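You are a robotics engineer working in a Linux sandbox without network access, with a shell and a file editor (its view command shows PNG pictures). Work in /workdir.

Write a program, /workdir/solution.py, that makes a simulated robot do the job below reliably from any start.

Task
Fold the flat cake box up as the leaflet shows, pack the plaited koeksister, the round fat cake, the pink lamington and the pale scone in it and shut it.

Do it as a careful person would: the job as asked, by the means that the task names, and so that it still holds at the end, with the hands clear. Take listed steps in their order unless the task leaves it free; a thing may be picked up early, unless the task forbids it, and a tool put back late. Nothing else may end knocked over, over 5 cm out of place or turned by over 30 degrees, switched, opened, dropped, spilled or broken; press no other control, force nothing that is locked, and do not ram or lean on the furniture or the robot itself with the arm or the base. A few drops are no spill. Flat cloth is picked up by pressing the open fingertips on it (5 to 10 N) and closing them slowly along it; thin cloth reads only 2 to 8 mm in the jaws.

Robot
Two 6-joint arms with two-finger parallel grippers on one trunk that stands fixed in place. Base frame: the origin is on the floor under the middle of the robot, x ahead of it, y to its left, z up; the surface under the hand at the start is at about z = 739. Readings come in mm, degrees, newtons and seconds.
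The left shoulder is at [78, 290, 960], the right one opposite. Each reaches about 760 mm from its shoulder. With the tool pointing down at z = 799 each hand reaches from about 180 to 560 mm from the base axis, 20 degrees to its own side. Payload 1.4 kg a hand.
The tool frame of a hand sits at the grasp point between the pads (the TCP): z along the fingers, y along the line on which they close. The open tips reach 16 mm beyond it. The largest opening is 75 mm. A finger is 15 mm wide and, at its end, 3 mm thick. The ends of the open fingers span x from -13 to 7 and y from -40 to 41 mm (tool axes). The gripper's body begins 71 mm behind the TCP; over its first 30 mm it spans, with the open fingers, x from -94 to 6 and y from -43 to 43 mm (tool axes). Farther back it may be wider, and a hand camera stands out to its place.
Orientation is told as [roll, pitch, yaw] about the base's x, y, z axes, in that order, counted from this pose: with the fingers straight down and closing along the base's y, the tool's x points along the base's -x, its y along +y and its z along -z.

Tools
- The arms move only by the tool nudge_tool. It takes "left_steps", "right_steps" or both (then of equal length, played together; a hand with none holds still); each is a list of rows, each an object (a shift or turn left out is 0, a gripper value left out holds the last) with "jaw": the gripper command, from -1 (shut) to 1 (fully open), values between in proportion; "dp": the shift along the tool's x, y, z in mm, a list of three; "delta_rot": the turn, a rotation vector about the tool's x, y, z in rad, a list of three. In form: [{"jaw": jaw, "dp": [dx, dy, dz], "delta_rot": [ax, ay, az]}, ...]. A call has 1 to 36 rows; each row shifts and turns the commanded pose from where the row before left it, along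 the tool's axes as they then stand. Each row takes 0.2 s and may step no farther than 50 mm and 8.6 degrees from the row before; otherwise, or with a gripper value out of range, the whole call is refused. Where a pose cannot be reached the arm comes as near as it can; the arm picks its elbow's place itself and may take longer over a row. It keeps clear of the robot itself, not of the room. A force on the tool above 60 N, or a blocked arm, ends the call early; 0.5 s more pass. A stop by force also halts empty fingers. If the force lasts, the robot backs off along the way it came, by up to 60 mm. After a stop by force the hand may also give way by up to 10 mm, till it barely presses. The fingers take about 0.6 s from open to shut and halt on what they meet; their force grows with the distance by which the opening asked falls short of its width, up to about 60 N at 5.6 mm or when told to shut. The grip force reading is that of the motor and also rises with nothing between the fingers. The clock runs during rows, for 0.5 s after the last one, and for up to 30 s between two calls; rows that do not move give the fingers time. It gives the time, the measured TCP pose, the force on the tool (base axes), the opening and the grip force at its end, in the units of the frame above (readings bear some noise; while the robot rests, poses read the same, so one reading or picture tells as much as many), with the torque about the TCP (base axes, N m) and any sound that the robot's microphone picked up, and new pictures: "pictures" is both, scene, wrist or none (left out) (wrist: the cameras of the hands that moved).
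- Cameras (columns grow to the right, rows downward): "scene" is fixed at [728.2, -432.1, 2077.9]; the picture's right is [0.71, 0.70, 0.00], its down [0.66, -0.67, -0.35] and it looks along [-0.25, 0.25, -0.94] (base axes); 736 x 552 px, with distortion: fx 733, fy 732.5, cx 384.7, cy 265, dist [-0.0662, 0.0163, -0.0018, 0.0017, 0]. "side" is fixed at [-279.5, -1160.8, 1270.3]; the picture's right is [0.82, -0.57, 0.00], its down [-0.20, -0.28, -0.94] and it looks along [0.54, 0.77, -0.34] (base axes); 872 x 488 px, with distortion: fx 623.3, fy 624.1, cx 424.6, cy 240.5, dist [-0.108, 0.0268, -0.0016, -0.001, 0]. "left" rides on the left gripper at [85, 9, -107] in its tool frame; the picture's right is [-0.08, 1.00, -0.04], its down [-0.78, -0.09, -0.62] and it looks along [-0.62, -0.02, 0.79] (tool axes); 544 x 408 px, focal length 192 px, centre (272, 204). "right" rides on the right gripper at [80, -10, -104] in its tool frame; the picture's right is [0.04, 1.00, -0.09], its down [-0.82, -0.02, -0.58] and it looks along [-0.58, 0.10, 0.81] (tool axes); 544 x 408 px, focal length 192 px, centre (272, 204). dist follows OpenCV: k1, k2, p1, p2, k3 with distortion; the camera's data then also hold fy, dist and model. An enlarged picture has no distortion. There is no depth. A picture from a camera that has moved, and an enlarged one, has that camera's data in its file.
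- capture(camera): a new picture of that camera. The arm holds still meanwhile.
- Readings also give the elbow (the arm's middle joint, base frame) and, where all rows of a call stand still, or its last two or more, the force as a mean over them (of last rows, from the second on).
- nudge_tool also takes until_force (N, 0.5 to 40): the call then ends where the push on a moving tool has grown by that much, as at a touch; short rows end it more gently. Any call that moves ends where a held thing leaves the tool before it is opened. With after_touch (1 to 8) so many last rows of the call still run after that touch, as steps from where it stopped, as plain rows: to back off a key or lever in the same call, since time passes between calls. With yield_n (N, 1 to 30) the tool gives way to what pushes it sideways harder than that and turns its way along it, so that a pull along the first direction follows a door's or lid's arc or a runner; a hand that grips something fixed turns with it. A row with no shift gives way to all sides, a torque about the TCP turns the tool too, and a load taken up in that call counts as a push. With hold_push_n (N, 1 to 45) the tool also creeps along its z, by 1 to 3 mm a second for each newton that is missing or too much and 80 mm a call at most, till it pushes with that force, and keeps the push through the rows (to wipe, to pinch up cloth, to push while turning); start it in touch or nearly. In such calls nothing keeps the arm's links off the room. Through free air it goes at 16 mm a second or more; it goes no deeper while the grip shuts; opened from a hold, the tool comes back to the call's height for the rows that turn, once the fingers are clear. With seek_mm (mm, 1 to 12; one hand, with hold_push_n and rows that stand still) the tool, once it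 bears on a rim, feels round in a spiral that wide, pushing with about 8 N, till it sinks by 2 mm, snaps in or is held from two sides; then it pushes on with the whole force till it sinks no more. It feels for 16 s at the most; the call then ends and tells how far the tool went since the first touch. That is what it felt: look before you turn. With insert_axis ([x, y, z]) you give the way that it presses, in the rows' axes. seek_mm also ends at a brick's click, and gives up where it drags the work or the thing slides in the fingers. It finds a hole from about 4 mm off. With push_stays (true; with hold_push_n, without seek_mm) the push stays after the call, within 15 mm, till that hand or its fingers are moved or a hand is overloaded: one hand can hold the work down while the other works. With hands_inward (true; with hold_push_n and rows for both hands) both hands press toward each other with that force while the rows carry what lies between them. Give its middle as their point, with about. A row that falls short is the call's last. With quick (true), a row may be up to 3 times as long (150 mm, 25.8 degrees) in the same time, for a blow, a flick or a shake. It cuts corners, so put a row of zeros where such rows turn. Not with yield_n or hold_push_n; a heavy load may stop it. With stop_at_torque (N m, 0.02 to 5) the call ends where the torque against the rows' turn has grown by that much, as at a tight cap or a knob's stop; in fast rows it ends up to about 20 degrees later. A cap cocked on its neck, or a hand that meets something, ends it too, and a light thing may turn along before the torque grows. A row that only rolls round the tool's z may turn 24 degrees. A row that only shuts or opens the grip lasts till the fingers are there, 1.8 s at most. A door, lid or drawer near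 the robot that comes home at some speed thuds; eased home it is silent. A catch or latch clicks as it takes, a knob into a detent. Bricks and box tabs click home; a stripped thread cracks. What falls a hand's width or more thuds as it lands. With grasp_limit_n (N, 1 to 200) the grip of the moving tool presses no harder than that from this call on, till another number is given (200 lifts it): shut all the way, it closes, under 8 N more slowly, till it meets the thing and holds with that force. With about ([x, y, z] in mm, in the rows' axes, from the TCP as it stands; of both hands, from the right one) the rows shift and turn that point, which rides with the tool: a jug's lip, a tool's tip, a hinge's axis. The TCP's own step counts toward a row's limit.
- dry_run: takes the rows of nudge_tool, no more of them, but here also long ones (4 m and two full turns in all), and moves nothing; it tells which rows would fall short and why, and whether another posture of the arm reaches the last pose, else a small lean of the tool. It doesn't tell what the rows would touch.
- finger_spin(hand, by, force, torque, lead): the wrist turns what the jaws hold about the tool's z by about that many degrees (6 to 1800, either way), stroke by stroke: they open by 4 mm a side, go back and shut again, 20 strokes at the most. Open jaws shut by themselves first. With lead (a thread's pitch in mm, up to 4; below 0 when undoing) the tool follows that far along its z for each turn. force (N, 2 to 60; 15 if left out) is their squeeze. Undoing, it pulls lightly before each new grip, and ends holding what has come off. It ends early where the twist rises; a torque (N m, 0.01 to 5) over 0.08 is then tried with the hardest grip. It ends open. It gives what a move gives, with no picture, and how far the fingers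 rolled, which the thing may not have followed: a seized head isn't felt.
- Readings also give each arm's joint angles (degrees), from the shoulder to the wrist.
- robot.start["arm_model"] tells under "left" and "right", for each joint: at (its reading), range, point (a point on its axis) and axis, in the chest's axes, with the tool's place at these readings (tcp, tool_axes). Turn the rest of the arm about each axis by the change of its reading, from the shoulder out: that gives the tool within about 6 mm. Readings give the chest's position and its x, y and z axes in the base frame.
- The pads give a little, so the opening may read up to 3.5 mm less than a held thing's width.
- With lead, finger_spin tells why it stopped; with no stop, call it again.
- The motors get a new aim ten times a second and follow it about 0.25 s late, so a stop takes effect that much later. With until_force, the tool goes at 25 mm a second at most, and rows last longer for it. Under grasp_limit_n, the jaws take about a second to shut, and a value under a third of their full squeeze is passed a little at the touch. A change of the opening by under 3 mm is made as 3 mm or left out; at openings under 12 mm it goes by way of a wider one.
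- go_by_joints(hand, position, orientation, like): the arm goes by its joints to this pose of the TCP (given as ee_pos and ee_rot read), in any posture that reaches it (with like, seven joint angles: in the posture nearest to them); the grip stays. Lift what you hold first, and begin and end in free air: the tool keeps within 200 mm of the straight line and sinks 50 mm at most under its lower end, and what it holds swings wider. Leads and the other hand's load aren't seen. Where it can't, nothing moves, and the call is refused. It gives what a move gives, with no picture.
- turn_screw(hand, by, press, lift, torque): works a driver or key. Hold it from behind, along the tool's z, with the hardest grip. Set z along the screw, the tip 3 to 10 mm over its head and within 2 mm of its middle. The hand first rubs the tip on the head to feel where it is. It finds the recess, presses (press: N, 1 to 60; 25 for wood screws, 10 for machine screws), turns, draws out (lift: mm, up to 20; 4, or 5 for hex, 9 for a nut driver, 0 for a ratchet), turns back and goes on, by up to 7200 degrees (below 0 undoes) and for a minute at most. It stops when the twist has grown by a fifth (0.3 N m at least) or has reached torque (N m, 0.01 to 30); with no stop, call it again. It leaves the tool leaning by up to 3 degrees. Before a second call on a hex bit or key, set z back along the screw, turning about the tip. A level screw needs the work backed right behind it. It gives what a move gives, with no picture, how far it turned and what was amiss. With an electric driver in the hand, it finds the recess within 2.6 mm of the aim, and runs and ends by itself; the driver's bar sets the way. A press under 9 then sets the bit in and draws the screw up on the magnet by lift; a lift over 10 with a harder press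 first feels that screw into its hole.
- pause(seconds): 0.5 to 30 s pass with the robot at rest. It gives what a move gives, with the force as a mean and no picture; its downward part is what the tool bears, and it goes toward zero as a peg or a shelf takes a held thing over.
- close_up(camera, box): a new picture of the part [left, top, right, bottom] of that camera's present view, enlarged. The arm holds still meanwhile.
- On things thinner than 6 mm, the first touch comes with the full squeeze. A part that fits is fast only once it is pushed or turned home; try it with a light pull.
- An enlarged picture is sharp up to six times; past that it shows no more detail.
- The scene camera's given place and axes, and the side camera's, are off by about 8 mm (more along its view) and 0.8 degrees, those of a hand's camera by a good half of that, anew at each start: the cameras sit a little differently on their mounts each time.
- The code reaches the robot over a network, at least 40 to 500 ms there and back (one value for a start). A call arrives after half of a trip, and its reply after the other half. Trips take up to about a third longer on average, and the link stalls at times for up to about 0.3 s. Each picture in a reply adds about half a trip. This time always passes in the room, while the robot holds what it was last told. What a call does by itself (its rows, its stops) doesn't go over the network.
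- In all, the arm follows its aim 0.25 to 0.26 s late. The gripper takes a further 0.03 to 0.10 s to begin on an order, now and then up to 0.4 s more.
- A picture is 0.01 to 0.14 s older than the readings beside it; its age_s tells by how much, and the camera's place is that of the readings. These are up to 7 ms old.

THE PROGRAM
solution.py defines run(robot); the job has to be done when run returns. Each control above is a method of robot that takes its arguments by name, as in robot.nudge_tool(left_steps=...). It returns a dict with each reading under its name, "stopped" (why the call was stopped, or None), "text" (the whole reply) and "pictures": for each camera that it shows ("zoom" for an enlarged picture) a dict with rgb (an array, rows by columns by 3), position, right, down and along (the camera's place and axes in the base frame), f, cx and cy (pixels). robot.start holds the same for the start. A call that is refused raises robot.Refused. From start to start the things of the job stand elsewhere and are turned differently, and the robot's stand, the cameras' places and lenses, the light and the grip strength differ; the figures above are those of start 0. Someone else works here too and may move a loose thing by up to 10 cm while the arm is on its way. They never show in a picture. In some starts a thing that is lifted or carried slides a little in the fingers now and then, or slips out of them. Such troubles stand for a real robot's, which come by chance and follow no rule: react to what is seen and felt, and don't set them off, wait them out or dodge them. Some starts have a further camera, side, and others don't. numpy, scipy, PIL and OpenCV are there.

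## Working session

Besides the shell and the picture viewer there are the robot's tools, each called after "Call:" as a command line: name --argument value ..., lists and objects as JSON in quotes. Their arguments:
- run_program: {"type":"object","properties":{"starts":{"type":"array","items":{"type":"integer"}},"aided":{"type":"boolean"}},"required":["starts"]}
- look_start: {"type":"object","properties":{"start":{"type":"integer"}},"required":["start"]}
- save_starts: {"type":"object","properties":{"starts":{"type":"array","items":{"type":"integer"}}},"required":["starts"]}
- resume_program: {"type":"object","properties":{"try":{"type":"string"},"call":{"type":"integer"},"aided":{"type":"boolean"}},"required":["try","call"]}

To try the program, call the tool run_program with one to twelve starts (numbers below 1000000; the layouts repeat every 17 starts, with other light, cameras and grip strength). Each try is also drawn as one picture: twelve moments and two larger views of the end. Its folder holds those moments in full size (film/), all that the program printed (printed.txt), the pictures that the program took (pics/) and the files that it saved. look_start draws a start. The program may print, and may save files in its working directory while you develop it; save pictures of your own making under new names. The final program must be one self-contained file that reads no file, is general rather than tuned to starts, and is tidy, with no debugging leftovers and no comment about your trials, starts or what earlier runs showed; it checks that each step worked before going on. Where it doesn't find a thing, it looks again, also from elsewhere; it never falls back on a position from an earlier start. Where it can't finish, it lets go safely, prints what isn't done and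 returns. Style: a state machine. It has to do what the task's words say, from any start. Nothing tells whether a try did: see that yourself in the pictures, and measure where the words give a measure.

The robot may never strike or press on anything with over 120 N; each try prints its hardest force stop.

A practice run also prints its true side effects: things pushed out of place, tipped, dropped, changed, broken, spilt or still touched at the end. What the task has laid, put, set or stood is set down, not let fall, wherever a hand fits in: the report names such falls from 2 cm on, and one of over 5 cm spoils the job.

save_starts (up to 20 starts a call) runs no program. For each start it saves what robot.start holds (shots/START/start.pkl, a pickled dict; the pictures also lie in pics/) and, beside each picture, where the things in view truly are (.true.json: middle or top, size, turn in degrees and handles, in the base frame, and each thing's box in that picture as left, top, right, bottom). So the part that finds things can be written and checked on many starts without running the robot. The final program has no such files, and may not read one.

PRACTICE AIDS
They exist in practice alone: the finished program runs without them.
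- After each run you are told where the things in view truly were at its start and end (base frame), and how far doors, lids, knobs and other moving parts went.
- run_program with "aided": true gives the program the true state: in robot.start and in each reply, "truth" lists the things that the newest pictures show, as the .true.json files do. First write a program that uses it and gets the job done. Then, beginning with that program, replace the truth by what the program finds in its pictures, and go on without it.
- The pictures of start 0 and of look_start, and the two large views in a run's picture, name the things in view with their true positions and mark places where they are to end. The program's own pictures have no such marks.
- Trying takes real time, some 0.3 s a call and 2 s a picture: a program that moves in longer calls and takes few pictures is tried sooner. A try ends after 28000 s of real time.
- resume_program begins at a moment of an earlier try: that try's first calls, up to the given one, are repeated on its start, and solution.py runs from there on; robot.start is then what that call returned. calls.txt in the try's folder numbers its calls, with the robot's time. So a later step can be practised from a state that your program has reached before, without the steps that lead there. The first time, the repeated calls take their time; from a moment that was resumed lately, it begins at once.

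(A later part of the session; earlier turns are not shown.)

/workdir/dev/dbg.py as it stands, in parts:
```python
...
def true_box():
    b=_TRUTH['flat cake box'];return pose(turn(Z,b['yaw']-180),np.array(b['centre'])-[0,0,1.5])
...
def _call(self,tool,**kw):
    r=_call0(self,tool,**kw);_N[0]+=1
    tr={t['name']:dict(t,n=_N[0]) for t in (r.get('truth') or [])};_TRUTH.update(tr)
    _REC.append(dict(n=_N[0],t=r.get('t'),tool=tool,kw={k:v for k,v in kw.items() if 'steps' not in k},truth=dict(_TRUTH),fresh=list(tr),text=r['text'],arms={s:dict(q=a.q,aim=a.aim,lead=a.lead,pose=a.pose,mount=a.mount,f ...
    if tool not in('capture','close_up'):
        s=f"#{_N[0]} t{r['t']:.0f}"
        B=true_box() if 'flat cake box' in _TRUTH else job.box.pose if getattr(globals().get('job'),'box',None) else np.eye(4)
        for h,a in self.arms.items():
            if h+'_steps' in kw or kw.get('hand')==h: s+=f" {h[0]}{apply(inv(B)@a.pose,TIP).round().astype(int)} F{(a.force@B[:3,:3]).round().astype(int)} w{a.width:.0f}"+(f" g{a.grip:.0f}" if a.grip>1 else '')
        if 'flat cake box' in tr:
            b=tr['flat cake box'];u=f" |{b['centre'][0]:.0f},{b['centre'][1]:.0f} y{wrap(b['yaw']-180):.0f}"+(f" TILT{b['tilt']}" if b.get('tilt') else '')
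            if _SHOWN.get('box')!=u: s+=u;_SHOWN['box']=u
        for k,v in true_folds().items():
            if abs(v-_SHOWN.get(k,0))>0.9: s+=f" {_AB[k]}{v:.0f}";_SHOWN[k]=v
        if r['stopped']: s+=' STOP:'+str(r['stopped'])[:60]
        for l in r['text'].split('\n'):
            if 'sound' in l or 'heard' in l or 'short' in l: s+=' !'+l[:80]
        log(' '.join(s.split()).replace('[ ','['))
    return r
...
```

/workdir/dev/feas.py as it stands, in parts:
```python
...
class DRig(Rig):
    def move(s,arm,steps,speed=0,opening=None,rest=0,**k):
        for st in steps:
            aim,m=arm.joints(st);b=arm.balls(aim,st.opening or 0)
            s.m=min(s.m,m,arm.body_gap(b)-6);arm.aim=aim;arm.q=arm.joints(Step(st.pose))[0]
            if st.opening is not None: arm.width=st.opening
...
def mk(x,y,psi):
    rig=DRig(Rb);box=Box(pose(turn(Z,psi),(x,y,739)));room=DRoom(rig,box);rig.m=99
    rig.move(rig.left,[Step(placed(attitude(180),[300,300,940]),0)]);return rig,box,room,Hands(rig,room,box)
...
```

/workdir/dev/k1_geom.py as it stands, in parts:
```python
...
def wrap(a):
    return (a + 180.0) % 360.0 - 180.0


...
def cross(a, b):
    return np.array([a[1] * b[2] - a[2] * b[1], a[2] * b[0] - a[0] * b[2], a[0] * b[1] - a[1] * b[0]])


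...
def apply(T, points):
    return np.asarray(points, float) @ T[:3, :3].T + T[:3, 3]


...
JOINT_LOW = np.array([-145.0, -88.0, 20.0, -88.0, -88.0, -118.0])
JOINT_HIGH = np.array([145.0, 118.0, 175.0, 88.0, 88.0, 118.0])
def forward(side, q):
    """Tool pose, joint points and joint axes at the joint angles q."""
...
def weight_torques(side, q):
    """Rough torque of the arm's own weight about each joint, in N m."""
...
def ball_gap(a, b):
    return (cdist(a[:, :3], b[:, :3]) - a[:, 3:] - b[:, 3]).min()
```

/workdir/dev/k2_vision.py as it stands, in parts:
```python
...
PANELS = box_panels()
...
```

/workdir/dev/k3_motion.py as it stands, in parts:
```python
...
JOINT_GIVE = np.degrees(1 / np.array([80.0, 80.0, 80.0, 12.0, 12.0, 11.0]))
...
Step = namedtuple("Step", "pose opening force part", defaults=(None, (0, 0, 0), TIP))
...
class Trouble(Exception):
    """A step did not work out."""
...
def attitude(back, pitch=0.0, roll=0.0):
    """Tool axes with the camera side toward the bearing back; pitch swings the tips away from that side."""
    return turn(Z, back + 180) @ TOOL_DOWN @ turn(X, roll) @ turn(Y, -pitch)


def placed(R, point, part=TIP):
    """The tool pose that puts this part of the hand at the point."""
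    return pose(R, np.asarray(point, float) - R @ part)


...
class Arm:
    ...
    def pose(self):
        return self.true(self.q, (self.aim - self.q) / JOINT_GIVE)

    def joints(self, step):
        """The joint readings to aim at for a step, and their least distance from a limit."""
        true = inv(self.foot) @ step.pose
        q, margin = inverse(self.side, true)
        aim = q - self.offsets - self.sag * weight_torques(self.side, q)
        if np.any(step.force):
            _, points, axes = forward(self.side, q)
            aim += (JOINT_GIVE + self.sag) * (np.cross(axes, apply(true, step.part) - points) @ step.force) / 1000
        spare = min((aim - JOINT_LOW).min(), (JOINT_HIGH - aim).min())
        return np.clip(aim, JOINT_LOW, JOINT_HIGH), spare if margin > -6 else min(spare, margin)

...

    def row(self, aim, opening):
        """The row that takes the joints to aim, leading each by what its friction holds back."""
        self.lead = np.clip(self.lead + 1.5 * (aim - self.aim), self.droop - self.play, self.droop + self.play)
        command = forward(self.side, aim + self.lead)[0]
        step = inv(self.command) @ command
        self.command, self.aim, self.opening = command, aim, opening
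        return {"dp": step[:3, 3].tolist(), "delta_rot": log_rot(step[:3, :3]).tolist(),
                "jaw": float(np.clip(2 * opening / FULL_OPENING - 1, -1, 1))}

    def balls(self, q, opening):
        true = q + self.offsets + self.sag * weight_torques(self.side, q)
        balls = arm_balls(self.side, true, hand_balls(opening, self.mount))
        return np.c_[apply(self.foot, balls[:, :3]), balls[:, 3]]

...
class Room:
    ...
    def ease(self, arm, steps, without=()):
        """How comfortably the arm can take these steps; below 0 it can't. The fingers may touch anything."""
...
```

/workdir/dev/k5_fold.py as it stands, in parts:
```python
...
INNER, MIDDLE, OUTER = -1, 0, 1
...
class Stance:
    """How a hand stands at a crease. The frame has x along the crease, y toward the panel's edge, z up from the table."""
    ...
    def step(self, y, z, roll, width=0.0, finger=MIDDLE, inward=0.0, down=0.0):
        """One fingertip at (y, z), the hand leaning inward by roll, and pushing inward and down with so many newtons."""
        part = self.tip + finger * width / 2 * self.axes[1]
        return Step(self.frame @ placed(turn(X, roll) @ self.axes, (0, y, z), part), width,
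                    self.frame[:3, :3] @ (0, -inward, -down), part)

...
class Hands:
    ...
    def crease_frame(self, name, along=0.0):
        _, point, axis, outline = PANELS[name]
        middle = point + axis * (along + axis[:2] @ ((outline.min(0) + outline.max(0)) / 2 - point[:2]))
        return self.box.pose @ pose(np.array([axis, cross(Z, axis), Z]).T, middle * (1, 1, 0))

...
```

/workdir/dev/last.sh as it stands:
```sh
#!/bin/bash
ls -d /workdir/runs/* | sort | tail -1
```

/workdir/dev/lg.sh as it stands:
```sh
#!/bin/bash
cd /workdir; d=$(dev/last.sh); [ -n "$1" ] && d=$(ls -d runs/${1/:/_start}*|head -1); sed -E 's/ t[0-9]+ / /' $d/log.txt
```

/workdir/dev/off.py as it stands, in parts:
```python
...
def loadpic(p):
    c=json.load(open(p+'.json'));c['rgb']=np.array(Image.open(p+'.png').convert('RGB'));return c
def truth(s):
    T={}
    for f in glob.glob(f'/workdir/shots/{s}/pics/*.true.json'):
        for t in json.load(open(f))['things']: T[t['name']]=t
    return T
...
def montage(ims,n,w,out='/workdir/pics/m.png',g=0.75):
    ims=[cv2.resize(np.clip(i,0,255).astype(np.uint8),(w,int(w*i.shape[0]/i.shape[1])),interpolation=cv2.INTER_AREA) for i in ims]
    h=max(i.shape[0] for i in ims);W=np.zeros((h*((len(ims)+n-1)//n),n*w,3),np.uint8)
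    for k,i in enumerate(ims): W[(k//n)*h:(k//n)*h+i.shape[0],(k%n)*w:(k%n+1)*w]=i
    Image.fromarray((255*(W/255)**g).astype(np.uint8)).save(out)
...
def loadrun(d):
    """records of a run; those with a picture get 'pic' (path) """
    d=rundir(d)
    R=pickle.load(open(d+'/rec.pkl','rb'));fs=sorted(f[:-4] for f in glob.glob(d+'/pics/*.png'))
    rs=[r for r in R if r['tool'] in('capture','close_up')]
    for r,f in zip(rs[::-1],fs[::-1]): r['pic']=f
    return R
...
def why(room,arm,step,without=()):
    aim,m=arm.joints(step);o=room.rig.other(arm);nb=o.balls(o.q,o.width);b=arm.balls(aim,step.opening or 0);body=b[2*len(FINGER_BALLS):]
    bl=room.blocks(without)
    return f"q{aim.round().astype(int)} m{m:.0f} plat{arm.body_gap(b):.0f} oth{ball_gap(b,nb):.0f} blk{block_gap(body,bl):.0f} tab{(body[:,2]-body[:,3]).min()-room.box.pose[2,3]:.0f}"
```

```bash
cd /workdir; dev/lg.sh 048:9 | cut -c1-150 | grep -v ' rim ' | head -72; dev/lg.sh 048:4 | grep -E '^W|^place|^fit'; dev/lg.sh 048:1 | grep -E '^W|^place|^fit|TROUBLE'
```

```text
#1 r[-24 -241 277] F[2 0 3] w75 |323,-163 y-5
tray 6.7 leaf 8.6
place [ 418.  -250.   739.6] 0.0
W [  1.4 -18.2   3.1] 0.2
== look_over 4 cpu 1.2
fit right [0.3 0.7 1.7 1.  1.4 0.6 0.6 1.1 0.7 0.9 0.8 0.4] 3
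#34 r[-123 -296 204] F[3 -2 1] w75
blank [ 324.4 -181.2  739.6] -4.8
== learn_right 36 cpu 3.6
fit left [0.6 2.1 0.6 1.4 0.5 0.4 1.1 1.7 1.7 1.1] 3
blank [ 324.4 -181.2  739.6] -4.8
== learn_left 61 cpu 5.5
stance far side 14.0 [86.5 -0.   0. ] [10. -0.  0.]
#62 r[113 -19 27] F[-1 0 1] w75
#63 r[113 -20 4] F[-2 0 20] w74
#64 r[108 -18 5] F[4 2 21] w64 g22 |326,-163 y-6
#65 r[108 -17 9] F[2 1 21] w64 g10 fS8
#66 r[94 -20 22] F[1 0 23] w43 fS7
#67 |330,-163 y-5
#68 r[114 -18 41] F[-7 -4 1] w75
#69 r[-28 -257 206] F[-4 1 -3] w75
== fold_sides1 72 cpu 5.9
stance far side 14.0 [86.5  0.   0. ] [10. -0.  0.]
#73 r[114 -18 33] F[0 0 1] w75
#74 r[111 -20 4] F[-2 -1 21] w74
#75 r[107 -17 5] F[1 0 21] w65 g10 |332,-163 y-6
#76 r[105 -21 26] F[1 -2 22] w52 g5 |327,-162 y-5 fS53
#77 |321,-162 y-4 fS47
#78 r[128 -20 47] F[-9 -3 1] w75 fS21
#79 r[-21 -258 208] F[6 -2 2] w75
== fold_sides2 82 cpu 6.2
stance far side 14.0 [86.5  0.   0. ] [10. -0.  0.]
#83 r[109 -18 45] F[-6 -4 3] w75
#84 r[107 -20 4] F[-4 -1 22] w74
#85 r[103 -19 5] F[1 1 20] w65 g10 |323,-162 y-4
#86 r[103 -22 24] F[2 1 23] w46 g5 |313,-162 y-3 fS70
#87 |309,-162 y-3 fS66
#88 r[127 -19 59] F[-8 -4 0] w75 fS36
#89 r[-14 -257 205] F[-2 3 -3] w75
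== fold_sides3 92 cpu 6.5
stance far side 14.0 [86.5  0.   0. ] [10. -0.  0.]
#93 r[103 -18 58] F[-8 -3 0] w75
#94 r[100 -21 4] F[-2 -1 21] w74
#95 r[93 -19 5] F[-3 -3 22] w59 g4 |311,-162 y-3 fS45
#96 r[87 -20 5] F[3 3 20] w42 g3 fS66
#97 r[77 -19 5] F[-1 -2 20] w26 g11 |312,-162 y-3 fS85
#98 r[72 -24 15] F[2 -1 25] w14 g7 fS136 fFE-3 fBE-3
#99 fS140 fFE-7 fBE-8
#100 r[105 -19 72] F[-6 -3 0] w75 |311,-162 y-3 fS78 fFE-0 fBE-0
#101 r[-15 -258 207] F[4 -2 1] w75
== fold_sides4 104 cpu 6.8
stance far side 14.0 [86.5  0.   0. ] [ 9.4 -0.  -3.4]
#105 r[97 -13 84] F[-7 -2 0] w44
#106 r[96 -13 40] F[0 0 2] w44
#107 r[92 -12 39] F[2 0 1] w2 g35 |312,-162 y-3 fS84
#108 r[92 -12 39] F[-2 0 -1] w2 g34 |417,-231 y-1
#109 r[94 -13 86] F[-2 0 -2] w44 fS78
#110 r[-190 -275 206] F[2 -2 1] w75
#111 l[-178 356 199] F[-4 3 -4] w75
== fold_sides5 114 cpu 7.1
stance far side 14.0 [86.5  0.   0. ] [-10.   0.   0.]
#115 r[68 -19 80] F[0 0 0] w75
#116 r[71 -16 16] F[0 0 22] w74 |416,-231 y-1
#117 r[62 -17 20] F[3 0 23] w66 fS97
#118 r[51 -17 17] F[2 -2 26] w42 fS129
#119 r[54 -19 16] F[5 1 19] w17 g8 |414,-231 y-1 fS149 fFE-30 fBE-30
#120 fS154 fFE-46 fBE-46
#121 r[82 -17 73] F[-7 1 -1] w75 |416,-231 y-1 fS90 fFE-22 fBE-22
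#122 r[-132 -191 282] F[1 0 0] w75
== fold_sides6 125 cpu 7.5
stance near side 14.0 [-86.5  -0.    0. ] [-10.   0.   0.]
#126 r[-109 -19 26] F[2 3 1] w75
place [ 412.4 -250.   740.5] 0.0
W [ 12.9 -13.8   7. ] 0.5
fit right [0.3 0.8 1.2 1.4 0.3 1.  0.5 1.8 0.9 1.  1.5 1.5] 3
fit left [1.  0.3 1.1 0.7 1.1 1.5 2.1 1.1 0.8 0.8] 3
place [ 418. -250.  740.] 0.0
W [-22.7  14.8  -7.5] -0.5
TROUBLE the right arm can't reach [470.  27. 822.]
fit right [1.1 1.  1.  1.1 1.1 2.1 3.9 0.4 0.7 1.3 1.  1.3] 3
fit right [0.9 1.  0.9 1.3 1.  2.1 0.3 1.  1.1 0.9 1.1] 3
fit left [0.4 2.  1.5 1.1 1.4 0.7 0.6 8.3 2.2 1.3] 1
fit left [1.  1.2 1.5 1.2 1.8 0.5 0.7 1.6 0.9] 1
TROUBLE the right arm can't reach [ 370. -249.  768.]
TROUBLE the right arm can't reach [ 370. -249.  768.]
TROUBLE the right arm can't reach [ 370. -249.  768.]
```

View /workdir/runs/048_start9/film.png

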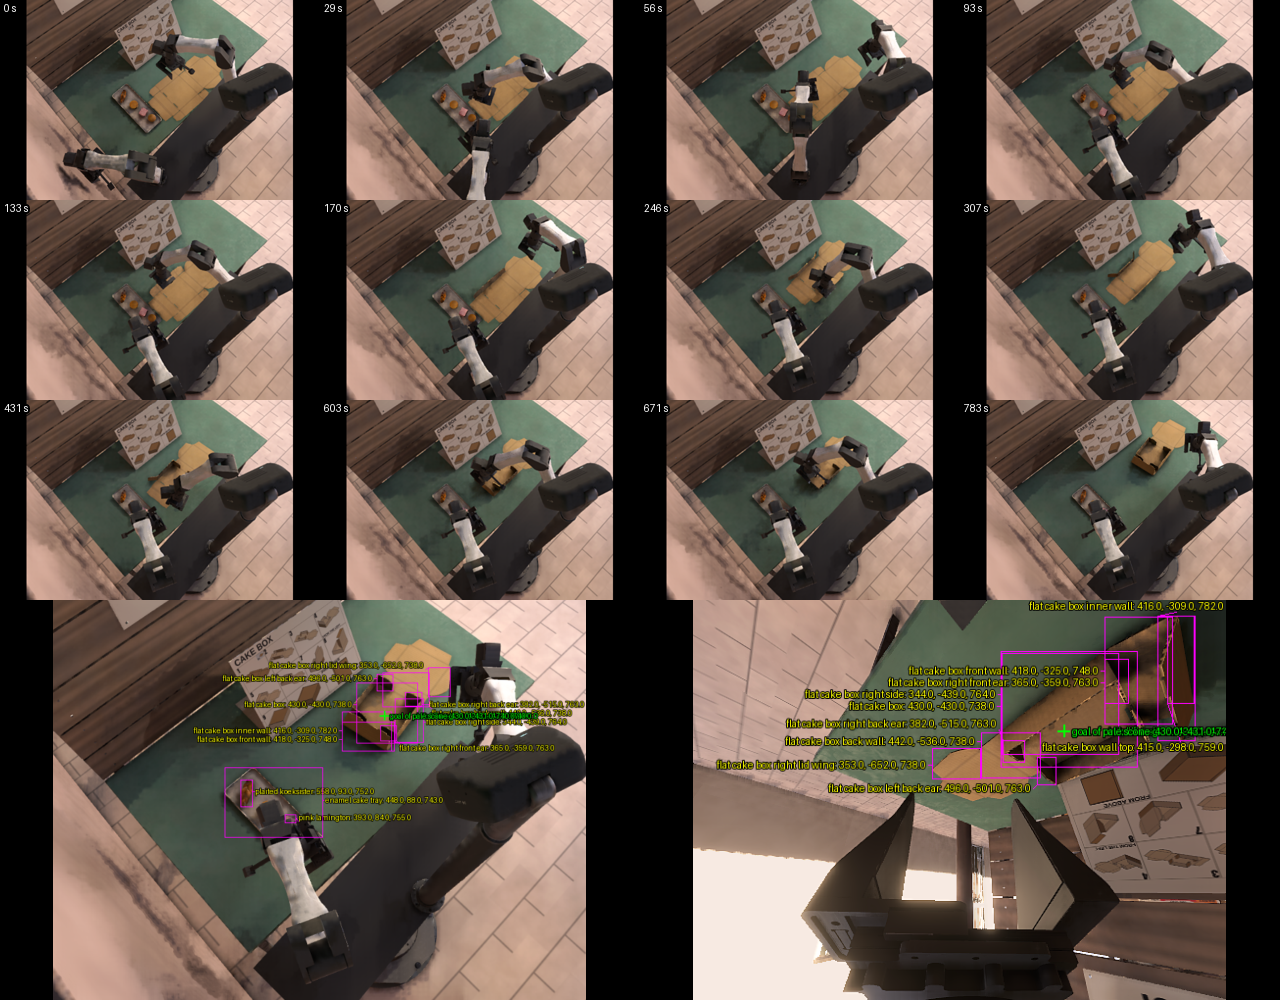

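```bash
cd /workdir; ls runs | tr '\n' ' '; dev/lg.sh 036 | cut -c1-150 | head -30; echo; dev/lg.sh 035 | cut -c1-150 | head -20; cat dev/feas.py
```

```text
002_start14 003_start0 004_start16 004_start4 005_start11 006_start4 007_start4 008_start4 009_start4 010_start4 011_start4 012_start4 013_start4 014_start4 015_start4 016_start4 017_start4 018_start4 019_start4 020_start4 021_start4 022_start4 023_start4 024_start4 025_start4 026_start4 027_start4 028_start4 029_start4 030_start4 031_start4 032_start4 033_start4 034_start4 035_start4 036_start4 037_start4 038_start4 039_start4 040_start4 041_start4 042_start4 043_start4 044_start4 045_start4 046_start4 047_start1 047_start11 047_start12 047_start3 047_start5 047_start9 048_start1 048_start4 048_start9 #140 l[18 520 207] F[6 -2 3] w0 g43 |400,-208 y13 F52 T2 I76 nS90 fS87 nFE90 fFE85 nBE91 fBE91
stance front 14.0 [ 0.  81.5  0. ] [-10.   0.   0.]
#141 r[1 117 95] F[-1 -1 -1] w36
#142 r[2 111 69] F[3 1 2] w41 |400,-209 y13 F53 I88
#143 r[2 98 64] F[4 1 4] w49 |401,-211 y13 F66 T4 I95 fFE87
#144 r[2 88 55] F[-2 0 3] w52 |400,-212 y13 F75 T6 I104 fFE88
#145 r[2 80 38] F[-3 -1 2] w47 F88 T8 I120 fFE89
#146 r[1 76 28] F[-1 0 6] w31 |400,-208 y13 F90 T10 I135 fS88
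#147 r[2 77 13] F[6 4 10] w15 g25 |399,-204 y13 TILT9 T33 I131 B-2
#148 r[2 77 25] F[7 4 6] w13 g26 |400,-206 y13 T42 I128 B-0 fS89
#149 r[2 79 24] F[3 4 6] w11 g26 |400,-208 y13 T55 I124
#150 r[2 80 23] F[3 4 10] w13 g34 |402,-215 y13 T66 I114
#151 r[1 82 22] F[-2 4 10] w18 g31 T77 I103
#152 r[2 83 23] F[-3 5 13] w22 g30 |402,-216 y13 TILT1 T80 I101 !heard: click, click
#153 r[2 85 23] F[4 0 6] w24 g7 |402,-216 y13
#154 r[1 96 30] F[1 0 1] w70 T78
#156 r[1 84 95] F[0 -1 -1] w70
== s6 156 cpu 0.6
== end 156 cpu 0.6

#140 l[18 520 207] F[6 -2 3] w0 g43 |400,-208 y13 F52 T2 I76 nS90 fS87 nFE90 fFE85 nBE91 fBE91
stance front 14.0 [ 0.  81.5  0. ] [-10.   0.   0.]
#141 r[1 117 95] F[-1 -1 -1] w36
#142 r[2 111 69] F[3 1 2] w41 |400,-209 y13 F53 I88
#143 r[2 98 64] F[4 1 4] w49 |401,-211 y13 F66 T4 I95 fFE87
#144 r[1 88 55] F[-3 1 2] w52 F76 T6 I105 fFE88
#145 r[2 80 42] F[0 1 3] w47 |400,-210 y13 F86 T8 I120 fFE89
#146 r[1 77 31] F[5 1 5] w31 |399,-205 y13 F90 T10 I135 fS89
#147 r[1 76 29] F[-2 0 11] w13 g37 |399,-203 y13 F91 T34 I132
#148 r[3 78 28] F[2 3 7] w13 g26 |399,-208 y13 T47 I126 fS90
#149 r[2 81 28] F[2 4 10] w14 g32 |400,-210 y13 T58 I121
#150 r[2 83 27] F[-1 0 5] w14 g6
#151 r[2 80 28] F[-1 -1 0] w40 |399,-208 y13 F88 T42 I110
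#153 r[2 76 94] F[0 -1 -2] w70 |399,-209 y13 F52 T29 I79 fFE88
== s6 153 cpu 0.5
== end 153 cpu 0.5
exec(open('/workdir/dev/off.py').read())
def snap(*a): pass
class Rb: start=start(4)
class DRig(Rig):
    def move(s,arm,steps,speed=0,opening=None,rest=0,**k):
        for st in steps:
            aim,m=arm.joints(st);b=arm.balls(aim,st.opening or 0)
            s.m=min(s.m,m,arm.body_gap(b)-6);arm.aim=aim;arm.q=arm.joints(Step(st.pose))[0]
            if st.opening is not None: arm.width=st.opening
    def guide(s,arm,steps,*a): s.move(arm,steps)
    def wait(s,t): pass
class DRoom(Room):
    def go(s,arm,step,**k): s.rig.move(arm,[step])
def mk(x,y,psi):
    rig=DRig(Rb);box=Box(pose(turn(Z,psi),(x,y,739)));room=DRoom(rig,box);rig.m=99
    rig.move(rig.left,[Step(placed(attitude(180),[300,300,940]),0)]);return rig,box,room,Hands(rig,room,box)
def run(rig,f):
    rig.m=99
    try: f()
    except Trouble: return -9
    return max(-9,int(rig.m))
def fold(x,y,psi):
    rig,box,room,h=mk(x,y,psi);R=rig.right;o={}
    def side(n): h.pry(R,n);box.folds[n]=46;h.pry(R,n);box.folds[n]=77;h.flatten(R,n,170);box.folds[n]=95
    def pr(n,**k): h.pry(R,n);box.folds.update(k);h.pry(R,n)
    o['nS']=run(rig,lambda:side('near side'));o['fS']=run(rig,lambda:side('far side'))
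    box.folds.update({'near side':95,'far side':95})
    for n,a in(('far back ear','fB'),('near back ear','nB'),('near front ear','nF'),('far front ear','fF')):
        box.folds[n]=-43;o[a]=run(rig,lambda:h.swing_ear(R,n,158));box.folds[n]=91
    o['T']=run(rig,lambda:pr('top',top=0,inner=46));box.folds.update(top=0,inner=76);o['F']=run(rig,lambda:pr('front',front=32));box.folds['front']=50
    o['tk']=run(rig,lambda:h.tuck(R));return o
def lid(x,y,psi):
    rig,box,room,h=mk(x,y,psi);R,L=rig.right,rig.left;o={}
    box.folds.update({n:90 for n in PANELS if 'side' in n or 'ear' in n[4:] or n in('front','top','inner')})
    def side(n): h.pry(R,n);box.folds[n]=46;h.pry(R,n);box.folds[n]=77;h.flatten(R,n,170);box.folds[n]=95
    o['nW']=run(rig,lambda:side('near wing'));o['fW']=run(rig,lambda:side('far wing'));box.folds.update({'near wing':95,'far wing':95})
    o['Fl']=run(rig,lambda:h.pry(R,'flap'));box.folds['flap']=45
    o['hf']=run(rig,lambda:h.hold_front(L));o['ra']=run(rig,lambda:h.raise_lid(R));box.folds.update(back=28,flap=57)
    rig.move(R,[Step(placed(attitude(180),[250,-450,960]),0)])
    o['pin']=run(rig,lambda:h.pin_front(L));st=[];o['lo']=run(rig,lambda:st.append(h.lower_lid(R)));box.folds.update(back=90,lid=66)
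    o['tf']=run(rig,lambda:h.tuck_flap(L));o['ro']=run(rig,lambda:h.roll_lid(R,st[0],(80,93))) if st else -9
    return o
if __name__=='__main__':
    f,ys=(fold,(-150,-220,-290,-360)) if sys.argv[1]=='fold' else (lid,(-60,-120,-180,-240))
    for psi in(-15,0,15):
      for x in(370,400,430,460):
        print(psi,x,end=' ')
        for y in ys:
            o=f(x,y,psi);print(f'| {y}:',' '.join(f'{k}{v}' for k,v in sorted(o.items(),key=lambda p:p[1])[:4] if v<6).ljust(22),end='')
        print(flush=True)
```

```bash
cd /workdir
python3 - <<'E'
import re
p='/workdir/dev/k3_motion.py';s=open(p).read()
old=s[s.index("        aim = q - self.offsets - self.sag * weight_torques(self.side, q)\n"):s.index("    def row(self")]
new='''        aim = free = q - self.offsets - self.sag * weight_torques(self.side, q)
        if np.any(step.force):
            _, points, axes = forward(self.side, q)
            aim = free + (JOINT_GIVE + self.sag) * (np.cross(axes, apply(true, step.part) - points) @ step.force) / 1000
        spare = min((np.minimum(aim, free) - JOINT_LOW).min(), (JOINT_HIGH - np.maximum(aim, free)).min())
        return np.clip(aim, JOINT_LOW, JOINT_HIGH), spare if margin > -6 else min(spare, margin)

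    def aim_at(self, step):
        if self.joints(Step(step.pose))[1] < -5:
            raise Trouble("the %s arm can't reach %s" % (self.side, step.pose[:3, 3].round()))
        return self.joints(step)[0]

'''
s=s.replace(old,new);open(p,'w').write(s)
p='/workdir/dev/dbg.py';s=open(p).read()
s=s.replace("B=true_box() if 'flat cake box' in _TRUTH else","B=getattr(globals().get('job'),'W',np.eye(4))@true_box() if 'flat cake box' in _TRUTH else");open(p,'w').write(s)
E
cat > /tmp/f1.py <<'E'
__name__='x'
exec(open('/workdir/dev/feas.py').read())
# max roll for near side pry / flatten as function of box place and pitch
for name in('near side','near wing'):
  print(name)
  for x in(360,380,400,420,440):
    print(x,end=' ')
    for y in(-100,-160,-220,-280):
        rig,box,room,h=mk(x,y,0);R=rig.right;out=[]
        for pitch in(-10,0,10,20,30):
            best=0
            for back in(0,180):
                s=Stance(h.crease_frame(name,0),back,pitch)
                for roll in range(20,56,2):
                    if room.ease(R,[s.step(-13,0,roll,60,INNER,3,22),s.step(-55,0,min(roll-3,50),60,INNER,3,24),s.step(-13,0,-3,75,INNER,0,22)],[name])<0: break
                    best=max(best,roll)
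            out.append(best)
        print(y,out,end=' ')
    print()
E
python3 /tmp/f1.py
```

```text
near side
360 -100 [0, 0, 0, 0, 0] -160 [0, 0, 0, 0, 0] -220 [0, 0, 0, 0, 0] -280 [0, 0, 0, 0, 0] 
380 -100 [38, 42, 0, 0, 0] -160 [42, 0, 0, 0, 0] -220 [46, 0, 0, 0, 0] -280 [0, 0, 0, 0, 0] 
400 -100 [34, 38, 42, 0, 0] -160 [40, 42, 44, 0, 0] -220 [48, 46, 46, 42, 0] -280 [46, 46, 46, 44, 46] 
420 -100 [32, 36, 40, 42, 46] -160 [46, 42, 42, 44, 46] -220 [44, 44, 42, 44, 44] -280 [44, 44, 42, 42, 42] 
440 -100 [42, 32, 36, 40, 44] -160 [42, 40, 38, 40, 42] -220 [42, 40, 40, 40, 42] -280 [40, 40, 40, 40, 38] 
near wing
360 -100 [0, 0, 0, 0, 0] -160 [0, 0, 0, 0, 0] -220 [0, 0, 0, 0, 0] -280 [0, 0, 0, 0, 0] 
380 -100 [48, 0, 0, 0, 0] -160 [46, 0, 0, 0, 0] -220 [42, 46, 0, 0, 0] -280 [38, 42, 0, 0, 0] 
400 -100 [46, 46, 46, 44, 44] -160 [48, 46, 44, 46, 46] -220 [48, 44, 44, 46, 0] -280 [34, 38, 42, 46, 0] 
420 -100 [42, 42, 42, 42, 40] -160 [44, 42, 42, 42, 44] -220 [44, 42, 40, 44, 46] -280 [44, 36, 38, 42, 46] 
440 -100 [40, 40, 38, 38, 38] -160 [42, 40, 38, 40, 40] -220 [42, 38, 38, 40, 42] -280 [40, 32, 36, 40, 42] 
```

```bash
cd /workdir; cat > /tmp/f1.py <<'E'
__name__='x'
exec(open('/workdir/dev/feas.py').read())
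for x in(370,400,430):
  rig,box,room,h=mk(x,-230,0);R=rig.right
  for back in(0,180):
    s=Stance(h.crease_frame('near side',0),back,0)
    for st in[s.step(-13,0,38,60,INNER,3,22),s.step(-13,0,38,60,INNER),s.step(-55,0,35,60,INNER),s.step(-13,0,-3,75,INNER,0,22),s.step(-13,0,-3,75,INNER)]: print(x,back,why(room,R,st,['near side']))
# left tuck feasibility
for x in(380,410,440):
  for y in(-100,-140,-180,-220,-250):
    rig,box,room,h=mk(x,y,0);L,R=rig.left,rig.right
    box.folds.update({n:90 for n in PANELS if 'side' in n or 'ear' in n[4:]});box.folds.update(front=50,top=7,inner=80)
    s=Stance(h.crease_frame('back'),0,15);pin=s.step(25,3,-15,60,down=12);rig.move(R,[pin]);out=[]
    for pitch in(0,10,20,30,40):
        s=Stance(h.crease_frame('front'),180,pitch)
        out.append(int(room.ease(L,[s.step(30,95,0,40),s.step(0,40,-14,50),s.step(5,22,36,down=8),s.step(-3,22,18,down=8)],['front','top','inner'])))
    print(x,y,int(room.ease(R,[pin])),out)
E
python3 /tmp/f1.py
```

```text
370 0 q[  4  48 107  47   2  97] m21 plat135 oth437 blk24 tab27
370 0 q[  4  45 108  66  -3  94] m22 plat77 oth415 blk60 tab63
370 0 q[ 4 48 98 69 -2 93] m19 plat117 oth414 blk63 tab66
370 0 q[  8  16 158  16   5  97] m17 plat-21 oth424 blk64 tab61
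370 0 q[  8  13 155  10   0  98] m20 plat28 oth420 blk79 tab81
370 180 q[ 19  50 102  47 -12 -78] m21 plat137 oth396 blk21 tab24
370 180 q[ 19  47 103  67 -12 -75] m21 plat77 oth391 blk60 tab63
370 180 q[ 18  51  93  71 -10 -75] m17 plat117 oth396 blk63 tab66
370 180 q[ 31  21 150  15  -6 -59] m25 plat-8 oth403 blk61 tab61
370 180 q[ 31  17 148  13   1 -59] m27 plat28 oth387 blk79 tab81
400 0 q[ 4 53 98 52  2 97] m17 plat161 oth440 blk19 tab22
400 0 q[ 4 49 98 71 -3 93] m17 plat107 oth415 blk60 tab63
400 0 q[ 4 53 88 74 -2 93] m14 plat147 oth414 blk63 tab66
400 0 q[  7  21 151  18   5  96] m21 plat7 oth432 blk60 tab56
400 0 q[  7  17 148  12   0  97] m21 plat58 oth417 blk79 tab81
400 180 q[ 18  55  93  53 -11 -80] m15 plat163 oth403 blk16 tab19
400 180 q[ 18  52  93  73 -11 -76] m15 plat107 oth396 blk60 tab63
400 180 q[ 16  56  82  76 -10 -77] m12 plat147 oth403 blk63 tab66
400 180 q[ 28  25 144  18  -6 -62] m31 plat18 oth409 blk57 tab57
400 180 q[ 28  21 142  15   1 -62] m33 plat58 oth390 blk79 tab81
430 0 q[ 4 58 88 57  2 97] m12 plat187 oth445 blk13 tab16
430 0 q[ 4 54 88 76 -2 93] m12 plat137 oth415 blk60 tab63
430 0 q[ 3 59 76 80 -2 93] m8 plat177 oth417 blk63 tab66
430 0 q[  6  26 144  21   5  96] m22 plat34 oth439 blk55 tab52
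430 0 q[  6  21 141  15   0  96] m22 plat88 oth415 blk79 tab81
430 180 q[ 16  61  83  58 -11 -81] m10 plat189 oth411 blk10 tab13
430 180 q[ 17  57  82  78 -10 -77] m10 plat137 oth403 blk60 tab63
430 180 q[ 15  62  70  83  -9 -77] m5 plat177 oth411 blk63 tab66
430 180 q[ 25  29 138  21  -6 -65] m37 plat44 oth408 blk52 tab52
430 180 q[ 25  25 135  18   1 -65] m40 plat88 oth393 blk79 tab81
380 -100 7 [-174, -149, -118, -6, 5]
380 -140 7 [-206, -183, -154, -124, 3]
380 -180 7 [-240, -218, -191, -161, -134]
380 -220 7 [-274, -253, -228, -200, -173]
380 -250 7 [-300, -280, -256, -229, -202]
410 -100 7 [-192, -165, -132, -6, 8]
410 -140 7 [-224, -199, -167, -137, -105]
410 -180 7 [-256, -233, -203, -173, -144]
410 -220 7 [-290, -268, -240, -210, -182]
410 -250 7 [-315, -294, -267, -238, -211]
440 -100 7 [-211, -182, -148, -116, 10]
440 -140 7 [-242, -215, -182, -151, -117]
440 -180 7 [-274, -249, -217, -186, -155]
440 -220 7 [-306, -283, -253, -222, -192]
440 -250 7 [-331, -308, -280, -249, -221]
```

```bash
cd /workdir; cat > /tmp/f2.py <<'E'
__name__='x'
exec(open('/workdir/dev/feas.py').read())
for psi in(0,15):
 for x in(390,420):
  for y in(-110,-150,-190,-230):
    rig,box,room,h=mk(x,y,psi);L,R=rig.left,rig.right
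    box.folds.update({n:90 for n in PANELS if 'side' in n or 'ear' in n[4:]});box.folds.update(front=50,top=7,inner=80)
    rig.move(R,[Step(placed(attitude(180),[250,-500,960]),0)])
    RS=[]
    for al,p in itertools.product((-15,-30,-45),(20,30,38)):
        s=Stance(h.crease_frame('front',al),180,p);st=[s.step(30,95,0,40),s.step(10,62,0,54),s.step(-3,30,-14,40),s.step(-7,18,-12,15),s.step(5,22,36,22,down=8),s.step(-3,22,18,14,down=8)]
        e=room.ease(R,st,['front','top','inner']);RS.append((e,al,p,np.concatenate([R.balls(R.joints(Step(k.pose))[0],k.opening) for k in st])))
    out=[]
    for name in('far side','near side'):
      best=[]
      for yy,p,lean in itertools.product((-50,-30,-10,10),(0,10,20,30,40,50),(0,-5)):
        f=h.crease_frame(name,-yy if name=='far side' else yy);s=Stance(f,180 if name=='far side' else 0,p);st=[s.step(0,38,lean,3,down=6)]
        e=room.ease(L,st,[name])
        if e>0:
            b=L.balls(L.joints(Step(st[0].pose))[0],3)
            for e2,al,p2,rb in RS: g=ball_gap(b,rb);best.append((round(min(e,e2,g-12)),round(e),round(e2),round(g),'L',yy,p,lean,'R',al,p2))
      out.append(max(best,default=None))
    print(psi,x,y,out,flush=True)
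E
python3 /tmp/f2.py
```

```text
0 390 -110 [(-11, 21, -6, 1, 'L', 10, 50, -5, 'R', -30, 38), (-37, 34, 5, -25, 'L', 10, 40, 0, 'R', -30, 20)]
0 390 -150 [(-10, 21, -7, 2, 'L', 10, 50, -5, 'R', -30, 38), (-40, 34, 5, -28, 'L', 10, 40, 0, 'R', -30, 20)]
0 390 -190 [(-6, 16, -6, 11, 'L', 10, 50, -5, 'R', -30, 38), (-40, 21, 11, -28, 'L', 10, 50, -5, 'R', -15, 20)]
0 390 -230 [None, (-40, 21, 11, -28, 'L', 10, 50, 0, 'R', -15, 20)]
0 420 -110 [(-13, 21, 5, -1, 'L', 10, 50, -5, 'R', -45, 38), (-37, 34, 5, -25, 'L', 10, 40, 0, 'R', -30, 20)]
0 420 -150 [(-6, 13, 5, 6, 'L', 10, 50, -5, 'R', -45, 38), (-38, 34, 5, -26, 'L', 10, 40, 0, 'R', -30, 20)]
0 420 -190 [None, (-40, 21, 11, -28, 'L', 10, 50, -5, 'R', -15, 20)]
0 420 -230 [None, (-40, 21, 11, -28, 'L', 10, 50, -5, 'R', -15, 20)]
15 390 -110 [(4, 21, 4, 20, 'L', 10, 50, -5, 'R', -15, 38), (-35, 21, 5, -23, 'L', 10, 50, -5, 'R', -30, 20)]
15 390 -150 [(5, 21, 5, 17, 'L', 10, 50, -5, 'R', -30, 30), (-35, 21, 5, -23, 'L', 10, 50, -5, 'R', -30, 20)]
15 390 -190 [(4, 27, 4, 18, 'L', -10, 50, -5, 'R', -30, 30), (-35, 21, 5, -23, 'L', 10, 50, -5, 'R', -30, 20)]
15 390 -230 [(4, 21, 5, 16, 'L', 10, 50, -5, 'R', -30, 30), (-35, 21, 5, -23, 'L', 10, 50, -5, 'R', -30, 20)]
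15 420 -110 [(6, 21, 6, 19, 'L', 10, 50, -5, 'R', -15, 38), (-35, 21, 5, -23, 'L', 10, 50, -5, 'R', -30, 20)]
15 420 -150 [(6, 27, 6, 18, 'L', -10, 50, -5, 'R', -15, 38), (-35, 21, 5, -23, 'L', 10, 50, -5, 'R', -30, 20)]
15 420 -190 [(6, 24, 6, 20, 'L', -10, 50, -5, 'R', -15, 38), (-35, 21, 5, -23, 'L', 10, 50, -5, 'R', -30, 20)]
15 420 -230 [(6, 15, 6, 21, 'L', 10, 50, -5, 'R', -15, 38), (-35, 21, 5, -23, 'L', 10, 50, -5, 'R', -30, 20)]
```

```bash
cd /workdir; cat > /tmp/f1.py <<'E'
__name__='x'
exec(open('/workdir/dev/feas.py').read())
for psi in(-15,-25,-35):
 for x in(380,410,440):
  print(psi,x,end=' ')
  for y in(-100,-140,-180,-220):
    rig,box,room,h=mk(x,y,psi);L,R=rig.left,rig.right
    box.folds.update({n:90 for n in PANELS if 'side' in n or 'ear' in n[4:]});box.folds.update(front=50,top=7,inner=80)
    s=Stance(h.crease_frame('back',-40),0,15);pin=s.step(40,3,-15,0,down=8);rig.move(R,[pin]);out=[]
    for pitch in(20,30,38):
        s=Stance(h.crease_frame('front'),180,pitch)
        out.append(max(-9,int(room.ease(L,[s.step(30,95,0,40),s.step(0,40,-14,50),s.step(5,22,36,22,down=8),s.step(-3,22,18,14,down=8)],['front','top','inner','near front ear','far front ear']))))
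    print(y,int(room.ease(R,[pin])),out,end=' | ')
  print()
E
python3 /tmp/f1.py;  sed -i 's/for psi in(0,15)/for psi in(15,30)/; s/for x in(390,420)/for x in(420,)/; s/(0,10,20,30,40,50),(0,-5)/(30,40,50,58),(0,-8)/; s/(-110,-150,-190,-230)/(-160,-220,-260)/' /tmp/f2.py; python3 /tmp/f2.py; python3 - <<'E'
exec(open('/workdir/dev/off.py').read())
for s in range(17):
    T=truth(s);b=T['flat cake box'];c=[T[k]['centre'][:2] for k in T if k in('plaited koeksister','round fat cake','pink lamington','pale scone')]
    print(s,b['centre'][:2],wrap(b['yaw']-180),np.array(c).astype(int).tolist())
E
```

```text
-15 380 -100 44 [14, 28, 39] | -140 44 [-9, 20, 38] | -180 46 [-9, -9, 13] | -220 47 [-9, -9, -9] | 
-15 410 -100 47 [-9, 30, 39] | -140 47 [-9, 2, 36] | -180 47 [-9, -9, -9] | -220 47 [-9, -9, -9] | 
-15 440 -100 47 [-9, 27, 40] | -140 47 [-9, -9, 27] | -180 47 [-9, -9, -9] | -220 47 [-9, -9, -9] | 
-25 380 -100 36 [18, 37, 42] | -140 36 [-9, 36, 41] | -180 37 [-9, -9, 35] | -220 40 [-9, -9, -9] | 
-25 410 -100 43 [19, 39, 43] | -140 43 [-9, 27, 42] | -180 45 [-9, -9, 27] | -220 47 [-9, -9, -9] | 
-25 440 -100 47 [-9, 40, 44] | -140 47 [-9, 13, 41] | -180 47 [-9, -9, 15] | -220 47 [-9, -9, -9] | 
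-35 380 -100 18 [10, 32, 45] | -140 19 [13, 39, 45] | -180 20 [-9, 23, 45] | -220 21 [-9, -9, 23] | 
-35 410 -100 36 [13, 36, 45] | -140 36 [-9, 39, 45] | -180 37 [-9, 9, 40] | -220 39 [-9, -9, 11] | 
-35 440 -100 44 [16, 39, 45] | -140 43 [-9, 29, 45] | -180 44 [-9, -9, 31] | -220 46 [-9, -9, -9] | 
15 420 -160 [(6, 27, 6, 26, 'L', -10, 50, -8, 'R', -15, 38), (-33, 18, 11, -21, 'L', -10, 58, -8, 'R', -15, 20)]
15 420 -220 [(6, 16, 6, 25, 'L', 10, 50, -8, 'R', -15, 38), (-33, 18, 11, -21, 'L', -10, 58, -8, 'R', -15, 20)]
15 420 -260 [(6, 7, 6, 24, 'L', 10, 58, -8, 'R', -15, 38), (-31, 16, 11, -19, 'L', -10, 40, -8, 'R', -15, 20)]
30 420 -160 [(6, 35, 6, 26, 'L', -10, 40, -8, 'R', -15, 38), (-32, 18, 11, -20, 'L', -10, 58, -8, 'R', -15, 20)]
30 420 -220 [(6, 27, 6, 26, 'L', -10, 50, -8, 'R', -15, 38), (-32, 18, 11, -20, 'L', -10, 58, -8, 'R', -15, 20)]
30 420 -260 [(6, 21, 6, 25, 'L', 10, 50, -8, 'R', -15, 38), (-32, 18, 11, -20, 'L', -10, 58, -8, 'R', -15, 20)]
0 [359.0, -237.0] -2.0 [[391, 74], [437, 127], [520, 161], [551, 233]]
1 [426.0, -342.0] 8.0 [[651, 99], [747, -108], [719, -52], [674, 20]]
2 [440.0, -336.0] 20.0 [[653, 31], [463, 109], [546, 112], [577, 49]]
3 [473.0, -204.0] -27.0 [[720, 63], [653, 80], [593, 143], [519, 159]]
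4 [428.0, -132.0] 1.0 [[394, 350], [446, 316], [529, 281], [607, 281]]
5 [360.0, -262.0] -6.0 [[382, 193], [399, 135], [387, 46], [406, -16]]
6 [411.0, -185.0] -4.0 [[770, 264], [636, 118], [656, 190], [703, 241]]
7 [411.0, -175.0] 9.0 [[565, 146], [622, 191], [650, 273], [704, 330]]
8 [509.0, -290.0] -26.0 [[695, 43], [651, 116], [573, 137], [527, 196]]
9 [323.0, -163.0] -5.0 [[558, 93], [331, 75], [393, 84], [469, 88]]
10 [457.0, -255.0] -6.0 [[677, 206], [601, 217], [523, 229], [431, 240]]
11 [319.0, -180.0] -6.0 [[436, 146], [459, 204], [543, 244], [608, 321]]
12 [463.0, -175.0] 17.0 [[635, 110], [691, 167], [712, 267], [787, 286]]
13 [406.0, -145.0] 22.0 [[541, 172], [458, 209], [349, 282], [408, 250]]
14 [435.0, -64.0] 13.0 [[632, 373], [468, 205], [521, 248], [574, 318]]
15 [467.0, -192.0] -36.0 [[426, 120], [422, 192], [424, 260], [386, 328]]
16 [425.0, -161.0] -10.0 [[507, 145], [321, 291], [374, 252], [431, 198]]
```

```bash
cd /workdir; dev/lg.sh 048:9 | cut -c1-150 | awk '/^#277/,/^#296/'; python3 - <<'E'
exec(open('/workdir/dev/off.py').read())
R=loadrun('048:9')
ims=[loadpic(r['pic'])['rgb'] for r in R if 'pic' in r and (283<=r['n']<=286 or 326<=r['n']<=329 or 186<=r['n']<=190)]
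montage(ims,3,500)
E
```

```text
#277 r[5 141 49] F[-1 -1 0] w75
#278 r[6 142 7] F[1 -1 20] w75
#279 r[8 134 7] F[1 1 21] w62 g11 |410,-234 y-1
#280 r[2 125 26] F[-1 2 24] w46 g2 |411,-234 y-1 T15 I70
#281 |409,-241 y-1 T9 I118 nFE81
#282 r[8 159 68] F[0 -1 -2] w75 |408,-242 y-1 T6 I61
#283 r[-182 -262 206] F[-3 2 -3] w75
== fold_front3 286 cpu 13.1
stance front 13.4 [-0.  81.5  0. ] [-9.2  0.  -3.9]
#287 r[6 105 75] F[-3 -3 1] w75
#288 r[1 113 7] F[-3 -1 21] w75 |409,-263 y-2 T5 I48
#289 r[1 105 7] F[0 3 22] w58 |410,-259 y-2 T9 I63
#290 r[2 98 8] F[0 1 21] w46 g9 |410,-258 y-2 T11 I79
#291 r[2 98 9] F[0 1 22] w46 g8 F2 T15 I78
#292 r[-1 85 16] F[-1 2 21] w14 |410,-262 y-2 F0 T19 I149 nS90
#293 T17 I154
#294 r[2 121 46] F[0 0 -2] w75 T8 I87
#295 r[-227 -195 206] F[1 -2 1] w75
== fold_front4 298 cpu 13.6
stance front 13.9 [ 0.  81.5  0. ] [-9.2  0.  -3.9]
#299 r[7 105 74] F[-2 -1 1] w75
#300 r[5 91 7] F[0 -1 21] w75
#301 r[6 87 7] F[0 1 21] w69 g12 |410,-261 y-2 I90
#302 r[6 86 10] F[0 2 21] w69 g9 F6 T9 I92
#303 r[1 85 31] F[0 6 20] w58 g5 |410,-264 y-2 F44 T12 I93 nS88 nFE86 fFE89
#304 |410,-268 y-2 F40 T14 I99
#305 r[6 108 46] F[-3 -2 -1] w75 F15 T7 I88
#306 r[-181 -238 205] F[2 1 -1] w75
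== fold_front5 309 cpu 14.1
stance front 14.0 [ 0.  81.5  0. ] [-9.2  0.  -3.9]
#310 r[5 106 74] F[0 0 2] w75
#311 r[6 91 7] F[1 -1 22] w75
#312 r[7 87 7] F[2 0 21] w65 g12 |410,-266 y-2
#313 r[2 81 30] F[-1 4 23] w57 g7 F63 T8 nFE87
#314 t636
#315 r[6 99 62] F[0 -1 -3] w75 |410,-265 y-2 F32
#316 r[-181 -241 204] F[2 1 -2] w75
== fold_front6 319 cpu 14.5
stance front 14.0 [ 0.  81.5  0. ] [-9.2  0.  -3.9]
#320 r[9 101 77] F[0 -1 2] w75
#321 r[6 85 7] F[-1 0 22] w75
#322 r[4 78 6] F[0 3 22] w63 g10 |411,-262 y-2
#323 r[3 68 24] F[-4 4 28] w42 g13 F91 T17 I80 nFE112 fFE112
#324 t656
#325 r[4 90 77] F[-4 -2 -1] w75 F50 T7 nFE92 fFE89
#326 r[-181 -246 207] F[1 -1 0] w75
== fold_front7 329 cpu 14.9
stance front 8.9 [-20.   81.5   0. ] [-9.8  0.  -1.7]
#330 r[-13 100 100] F[-3 -1 -1] w40
#331 r[-14 96 75] F[2 1 0] w45 |411,-265 y-2 I84
#332 r[-14 94 69] F[1 2 0] w52 |411,-277 y-2 I97
#333 r[-15 89 57] F[-1 -1 2] w55 |411,-284 y-2 F53 T10 I110
#334 r[-14 84 54] F[1 1 7] w47 I111 nS90 nFE93
#335 r[-14 85 49] F[-6 -2 14] w33 g2 |413,-284 y-2 TILT2 F50 B-2 nFE89
#336 r[-14 106 17] F[1 1 3] w0 |410,-307 y-1 TILT1 F1 I138 nS91 nFE87
#337 r[-14 104 12] F[1 1 3] w0 T11 I153
#338 r[-14 104 12] F[0 1 3] w0 I154
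#339 r[-14 103 12] F[2 1 4] w0 T13
#340 r[-15 104 12] F[0 -1 7] w0 T15
#341 r[-15 105 13] F[0 -1 8] w0 |409,-304 y-2 TILT1 T13 nS92 nFE88
#342 r[-15 105 13] F[1 -2 3] w0
#343 r[-12 134 38] F[2 0 5] w70 |413,-312 y-2 F0 T12 I150 B-0
#344 r[-12 145 101] F[0 0 -3] w70 |414,-345 y1 F15 T8 I93
#345 r[-196 -151 206] F[1 0 0] w75
#349 r[2 62 84] F[-2 0 0] w60
#350 r[-8 63 49] F[1 0 20] w60
#351 r[1 63 84] F[1 0 -2] w60
#352 r[-198 -153 279] F[3 -3 5] w75
== fold_front8 355 cpu 15.7
stance front 14.0 [ 0.  81.5  0. ] [-9.2  0.  -3.9]
#356 r[5 106 77] F[0 -1 1] w75
#357 r[5 92 7] F[-1 -2 22] w75
#358 r[5 86 6] F[1 1 22] w64 g7 |414,-342 y1
#359 r[5 82 32] F[0 7 22] w56 g7 |414,-343 y1 F62
#360 t718
#361 r[3 99 62] F[-1 0 -1] w75 |416,-341 y1 F24
#362 r[-200 -156 282] F[2 -4 3] w75
== fold_front9 365 cpu 16.1
stance front 14.0 [-0.  81.5  0. ] [-9.2  0.  -3.9]
#366 r[5 103 75] F[-1 -1 1] w75
#367 r[5 90 6] F[-1 -1 24] w75
#368 r[5 83 7] F[-4 1 24] w61 g4 |416,-338 y1 F26
#369 r[8 75 7] F[-4 2 24] w43 g8 |415,-337 y1 F49
#370 r[7 72 25] F[-7 9 28] w39 g9 |418,-339 y2 F92 T18 I72 fS91 nFE116 fFE116
#371 |419,-339 y3
#372 r[3 95 70] F[0 0 -2] w75 |420,-337 y2 F49 T8 I78 nFE92 fFE89
#373 r[-253 -103 281] F[-1 1 -5] w75
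== fold_front10 376 cpu 16.5
stance front 8.4 [ 0.  81.5  0. ] [-9.4  0.  -3.4]
#377 r[6 102 99] F[1 0 0] w39
#378 r[5 97 74] F[3 2 0] w44 |420,-340 y2 I86
#379 r[6 94 69] F[1 1 0] w51 |420,-351 y3 F50 I97
#380 r[6 89 58] F[0 0 2] w54 |420,-357 y3 F52 T9 I112
#381 r[6 85 55] F[-4 -1 9] w48 |426,-362 y2
#382 r[6 87 47] F[-6 0 14] w32 |435,-364 y1 TILT4 B-2 fFE88
#383 r[-4 122 10] F[0 0 0] w0 g25 |426,-397 y7 F18 T8 I93 B-0 fFE87
#384 r[-8 124 4] F[0 0 10] w0 g26 |426,-399 y7
#385 r[-7 129 5] F[-1 -1 9] w0 g25 |426,-403 y7
#386 r[-7 136 5] F[-3 0 9] w0 g25 |427,-409 y7 F19 I99
#387 r[-6 139 5] F[-4 -2 10] w0 g25 |426,-412 y7 I108
#388 r[-4 144 6] F[-6 -3 11] w0 g25 |425,-417 y7 F16 T9 I119
#389 r[-5 144 6] F[-2 -4 6] w0 g26 F17 I114
#390 r[-1 173 29] F[-5 2 7] w70 |427,-420 y7 F15 T10 I125
#391 r[9 155 101] F[-1 1 -3] w70 |431,-430 y6 F22 T8 I93
#392 r[-217 -49 205] F[4 -1 -1] w75
#396 r[0 64 82] F[0 -1 1] w60
#397 r[-5 64 48] F[3 0 21] w60 |430,-430 y7
#398 r[1 63 83] F[-2 2 -2] w60 nFE91
#399 r[-217 -44 204] F[2 0 1] w75
== fold_front11 402 cpu 17.2
== end 402 cpu 17.2
```

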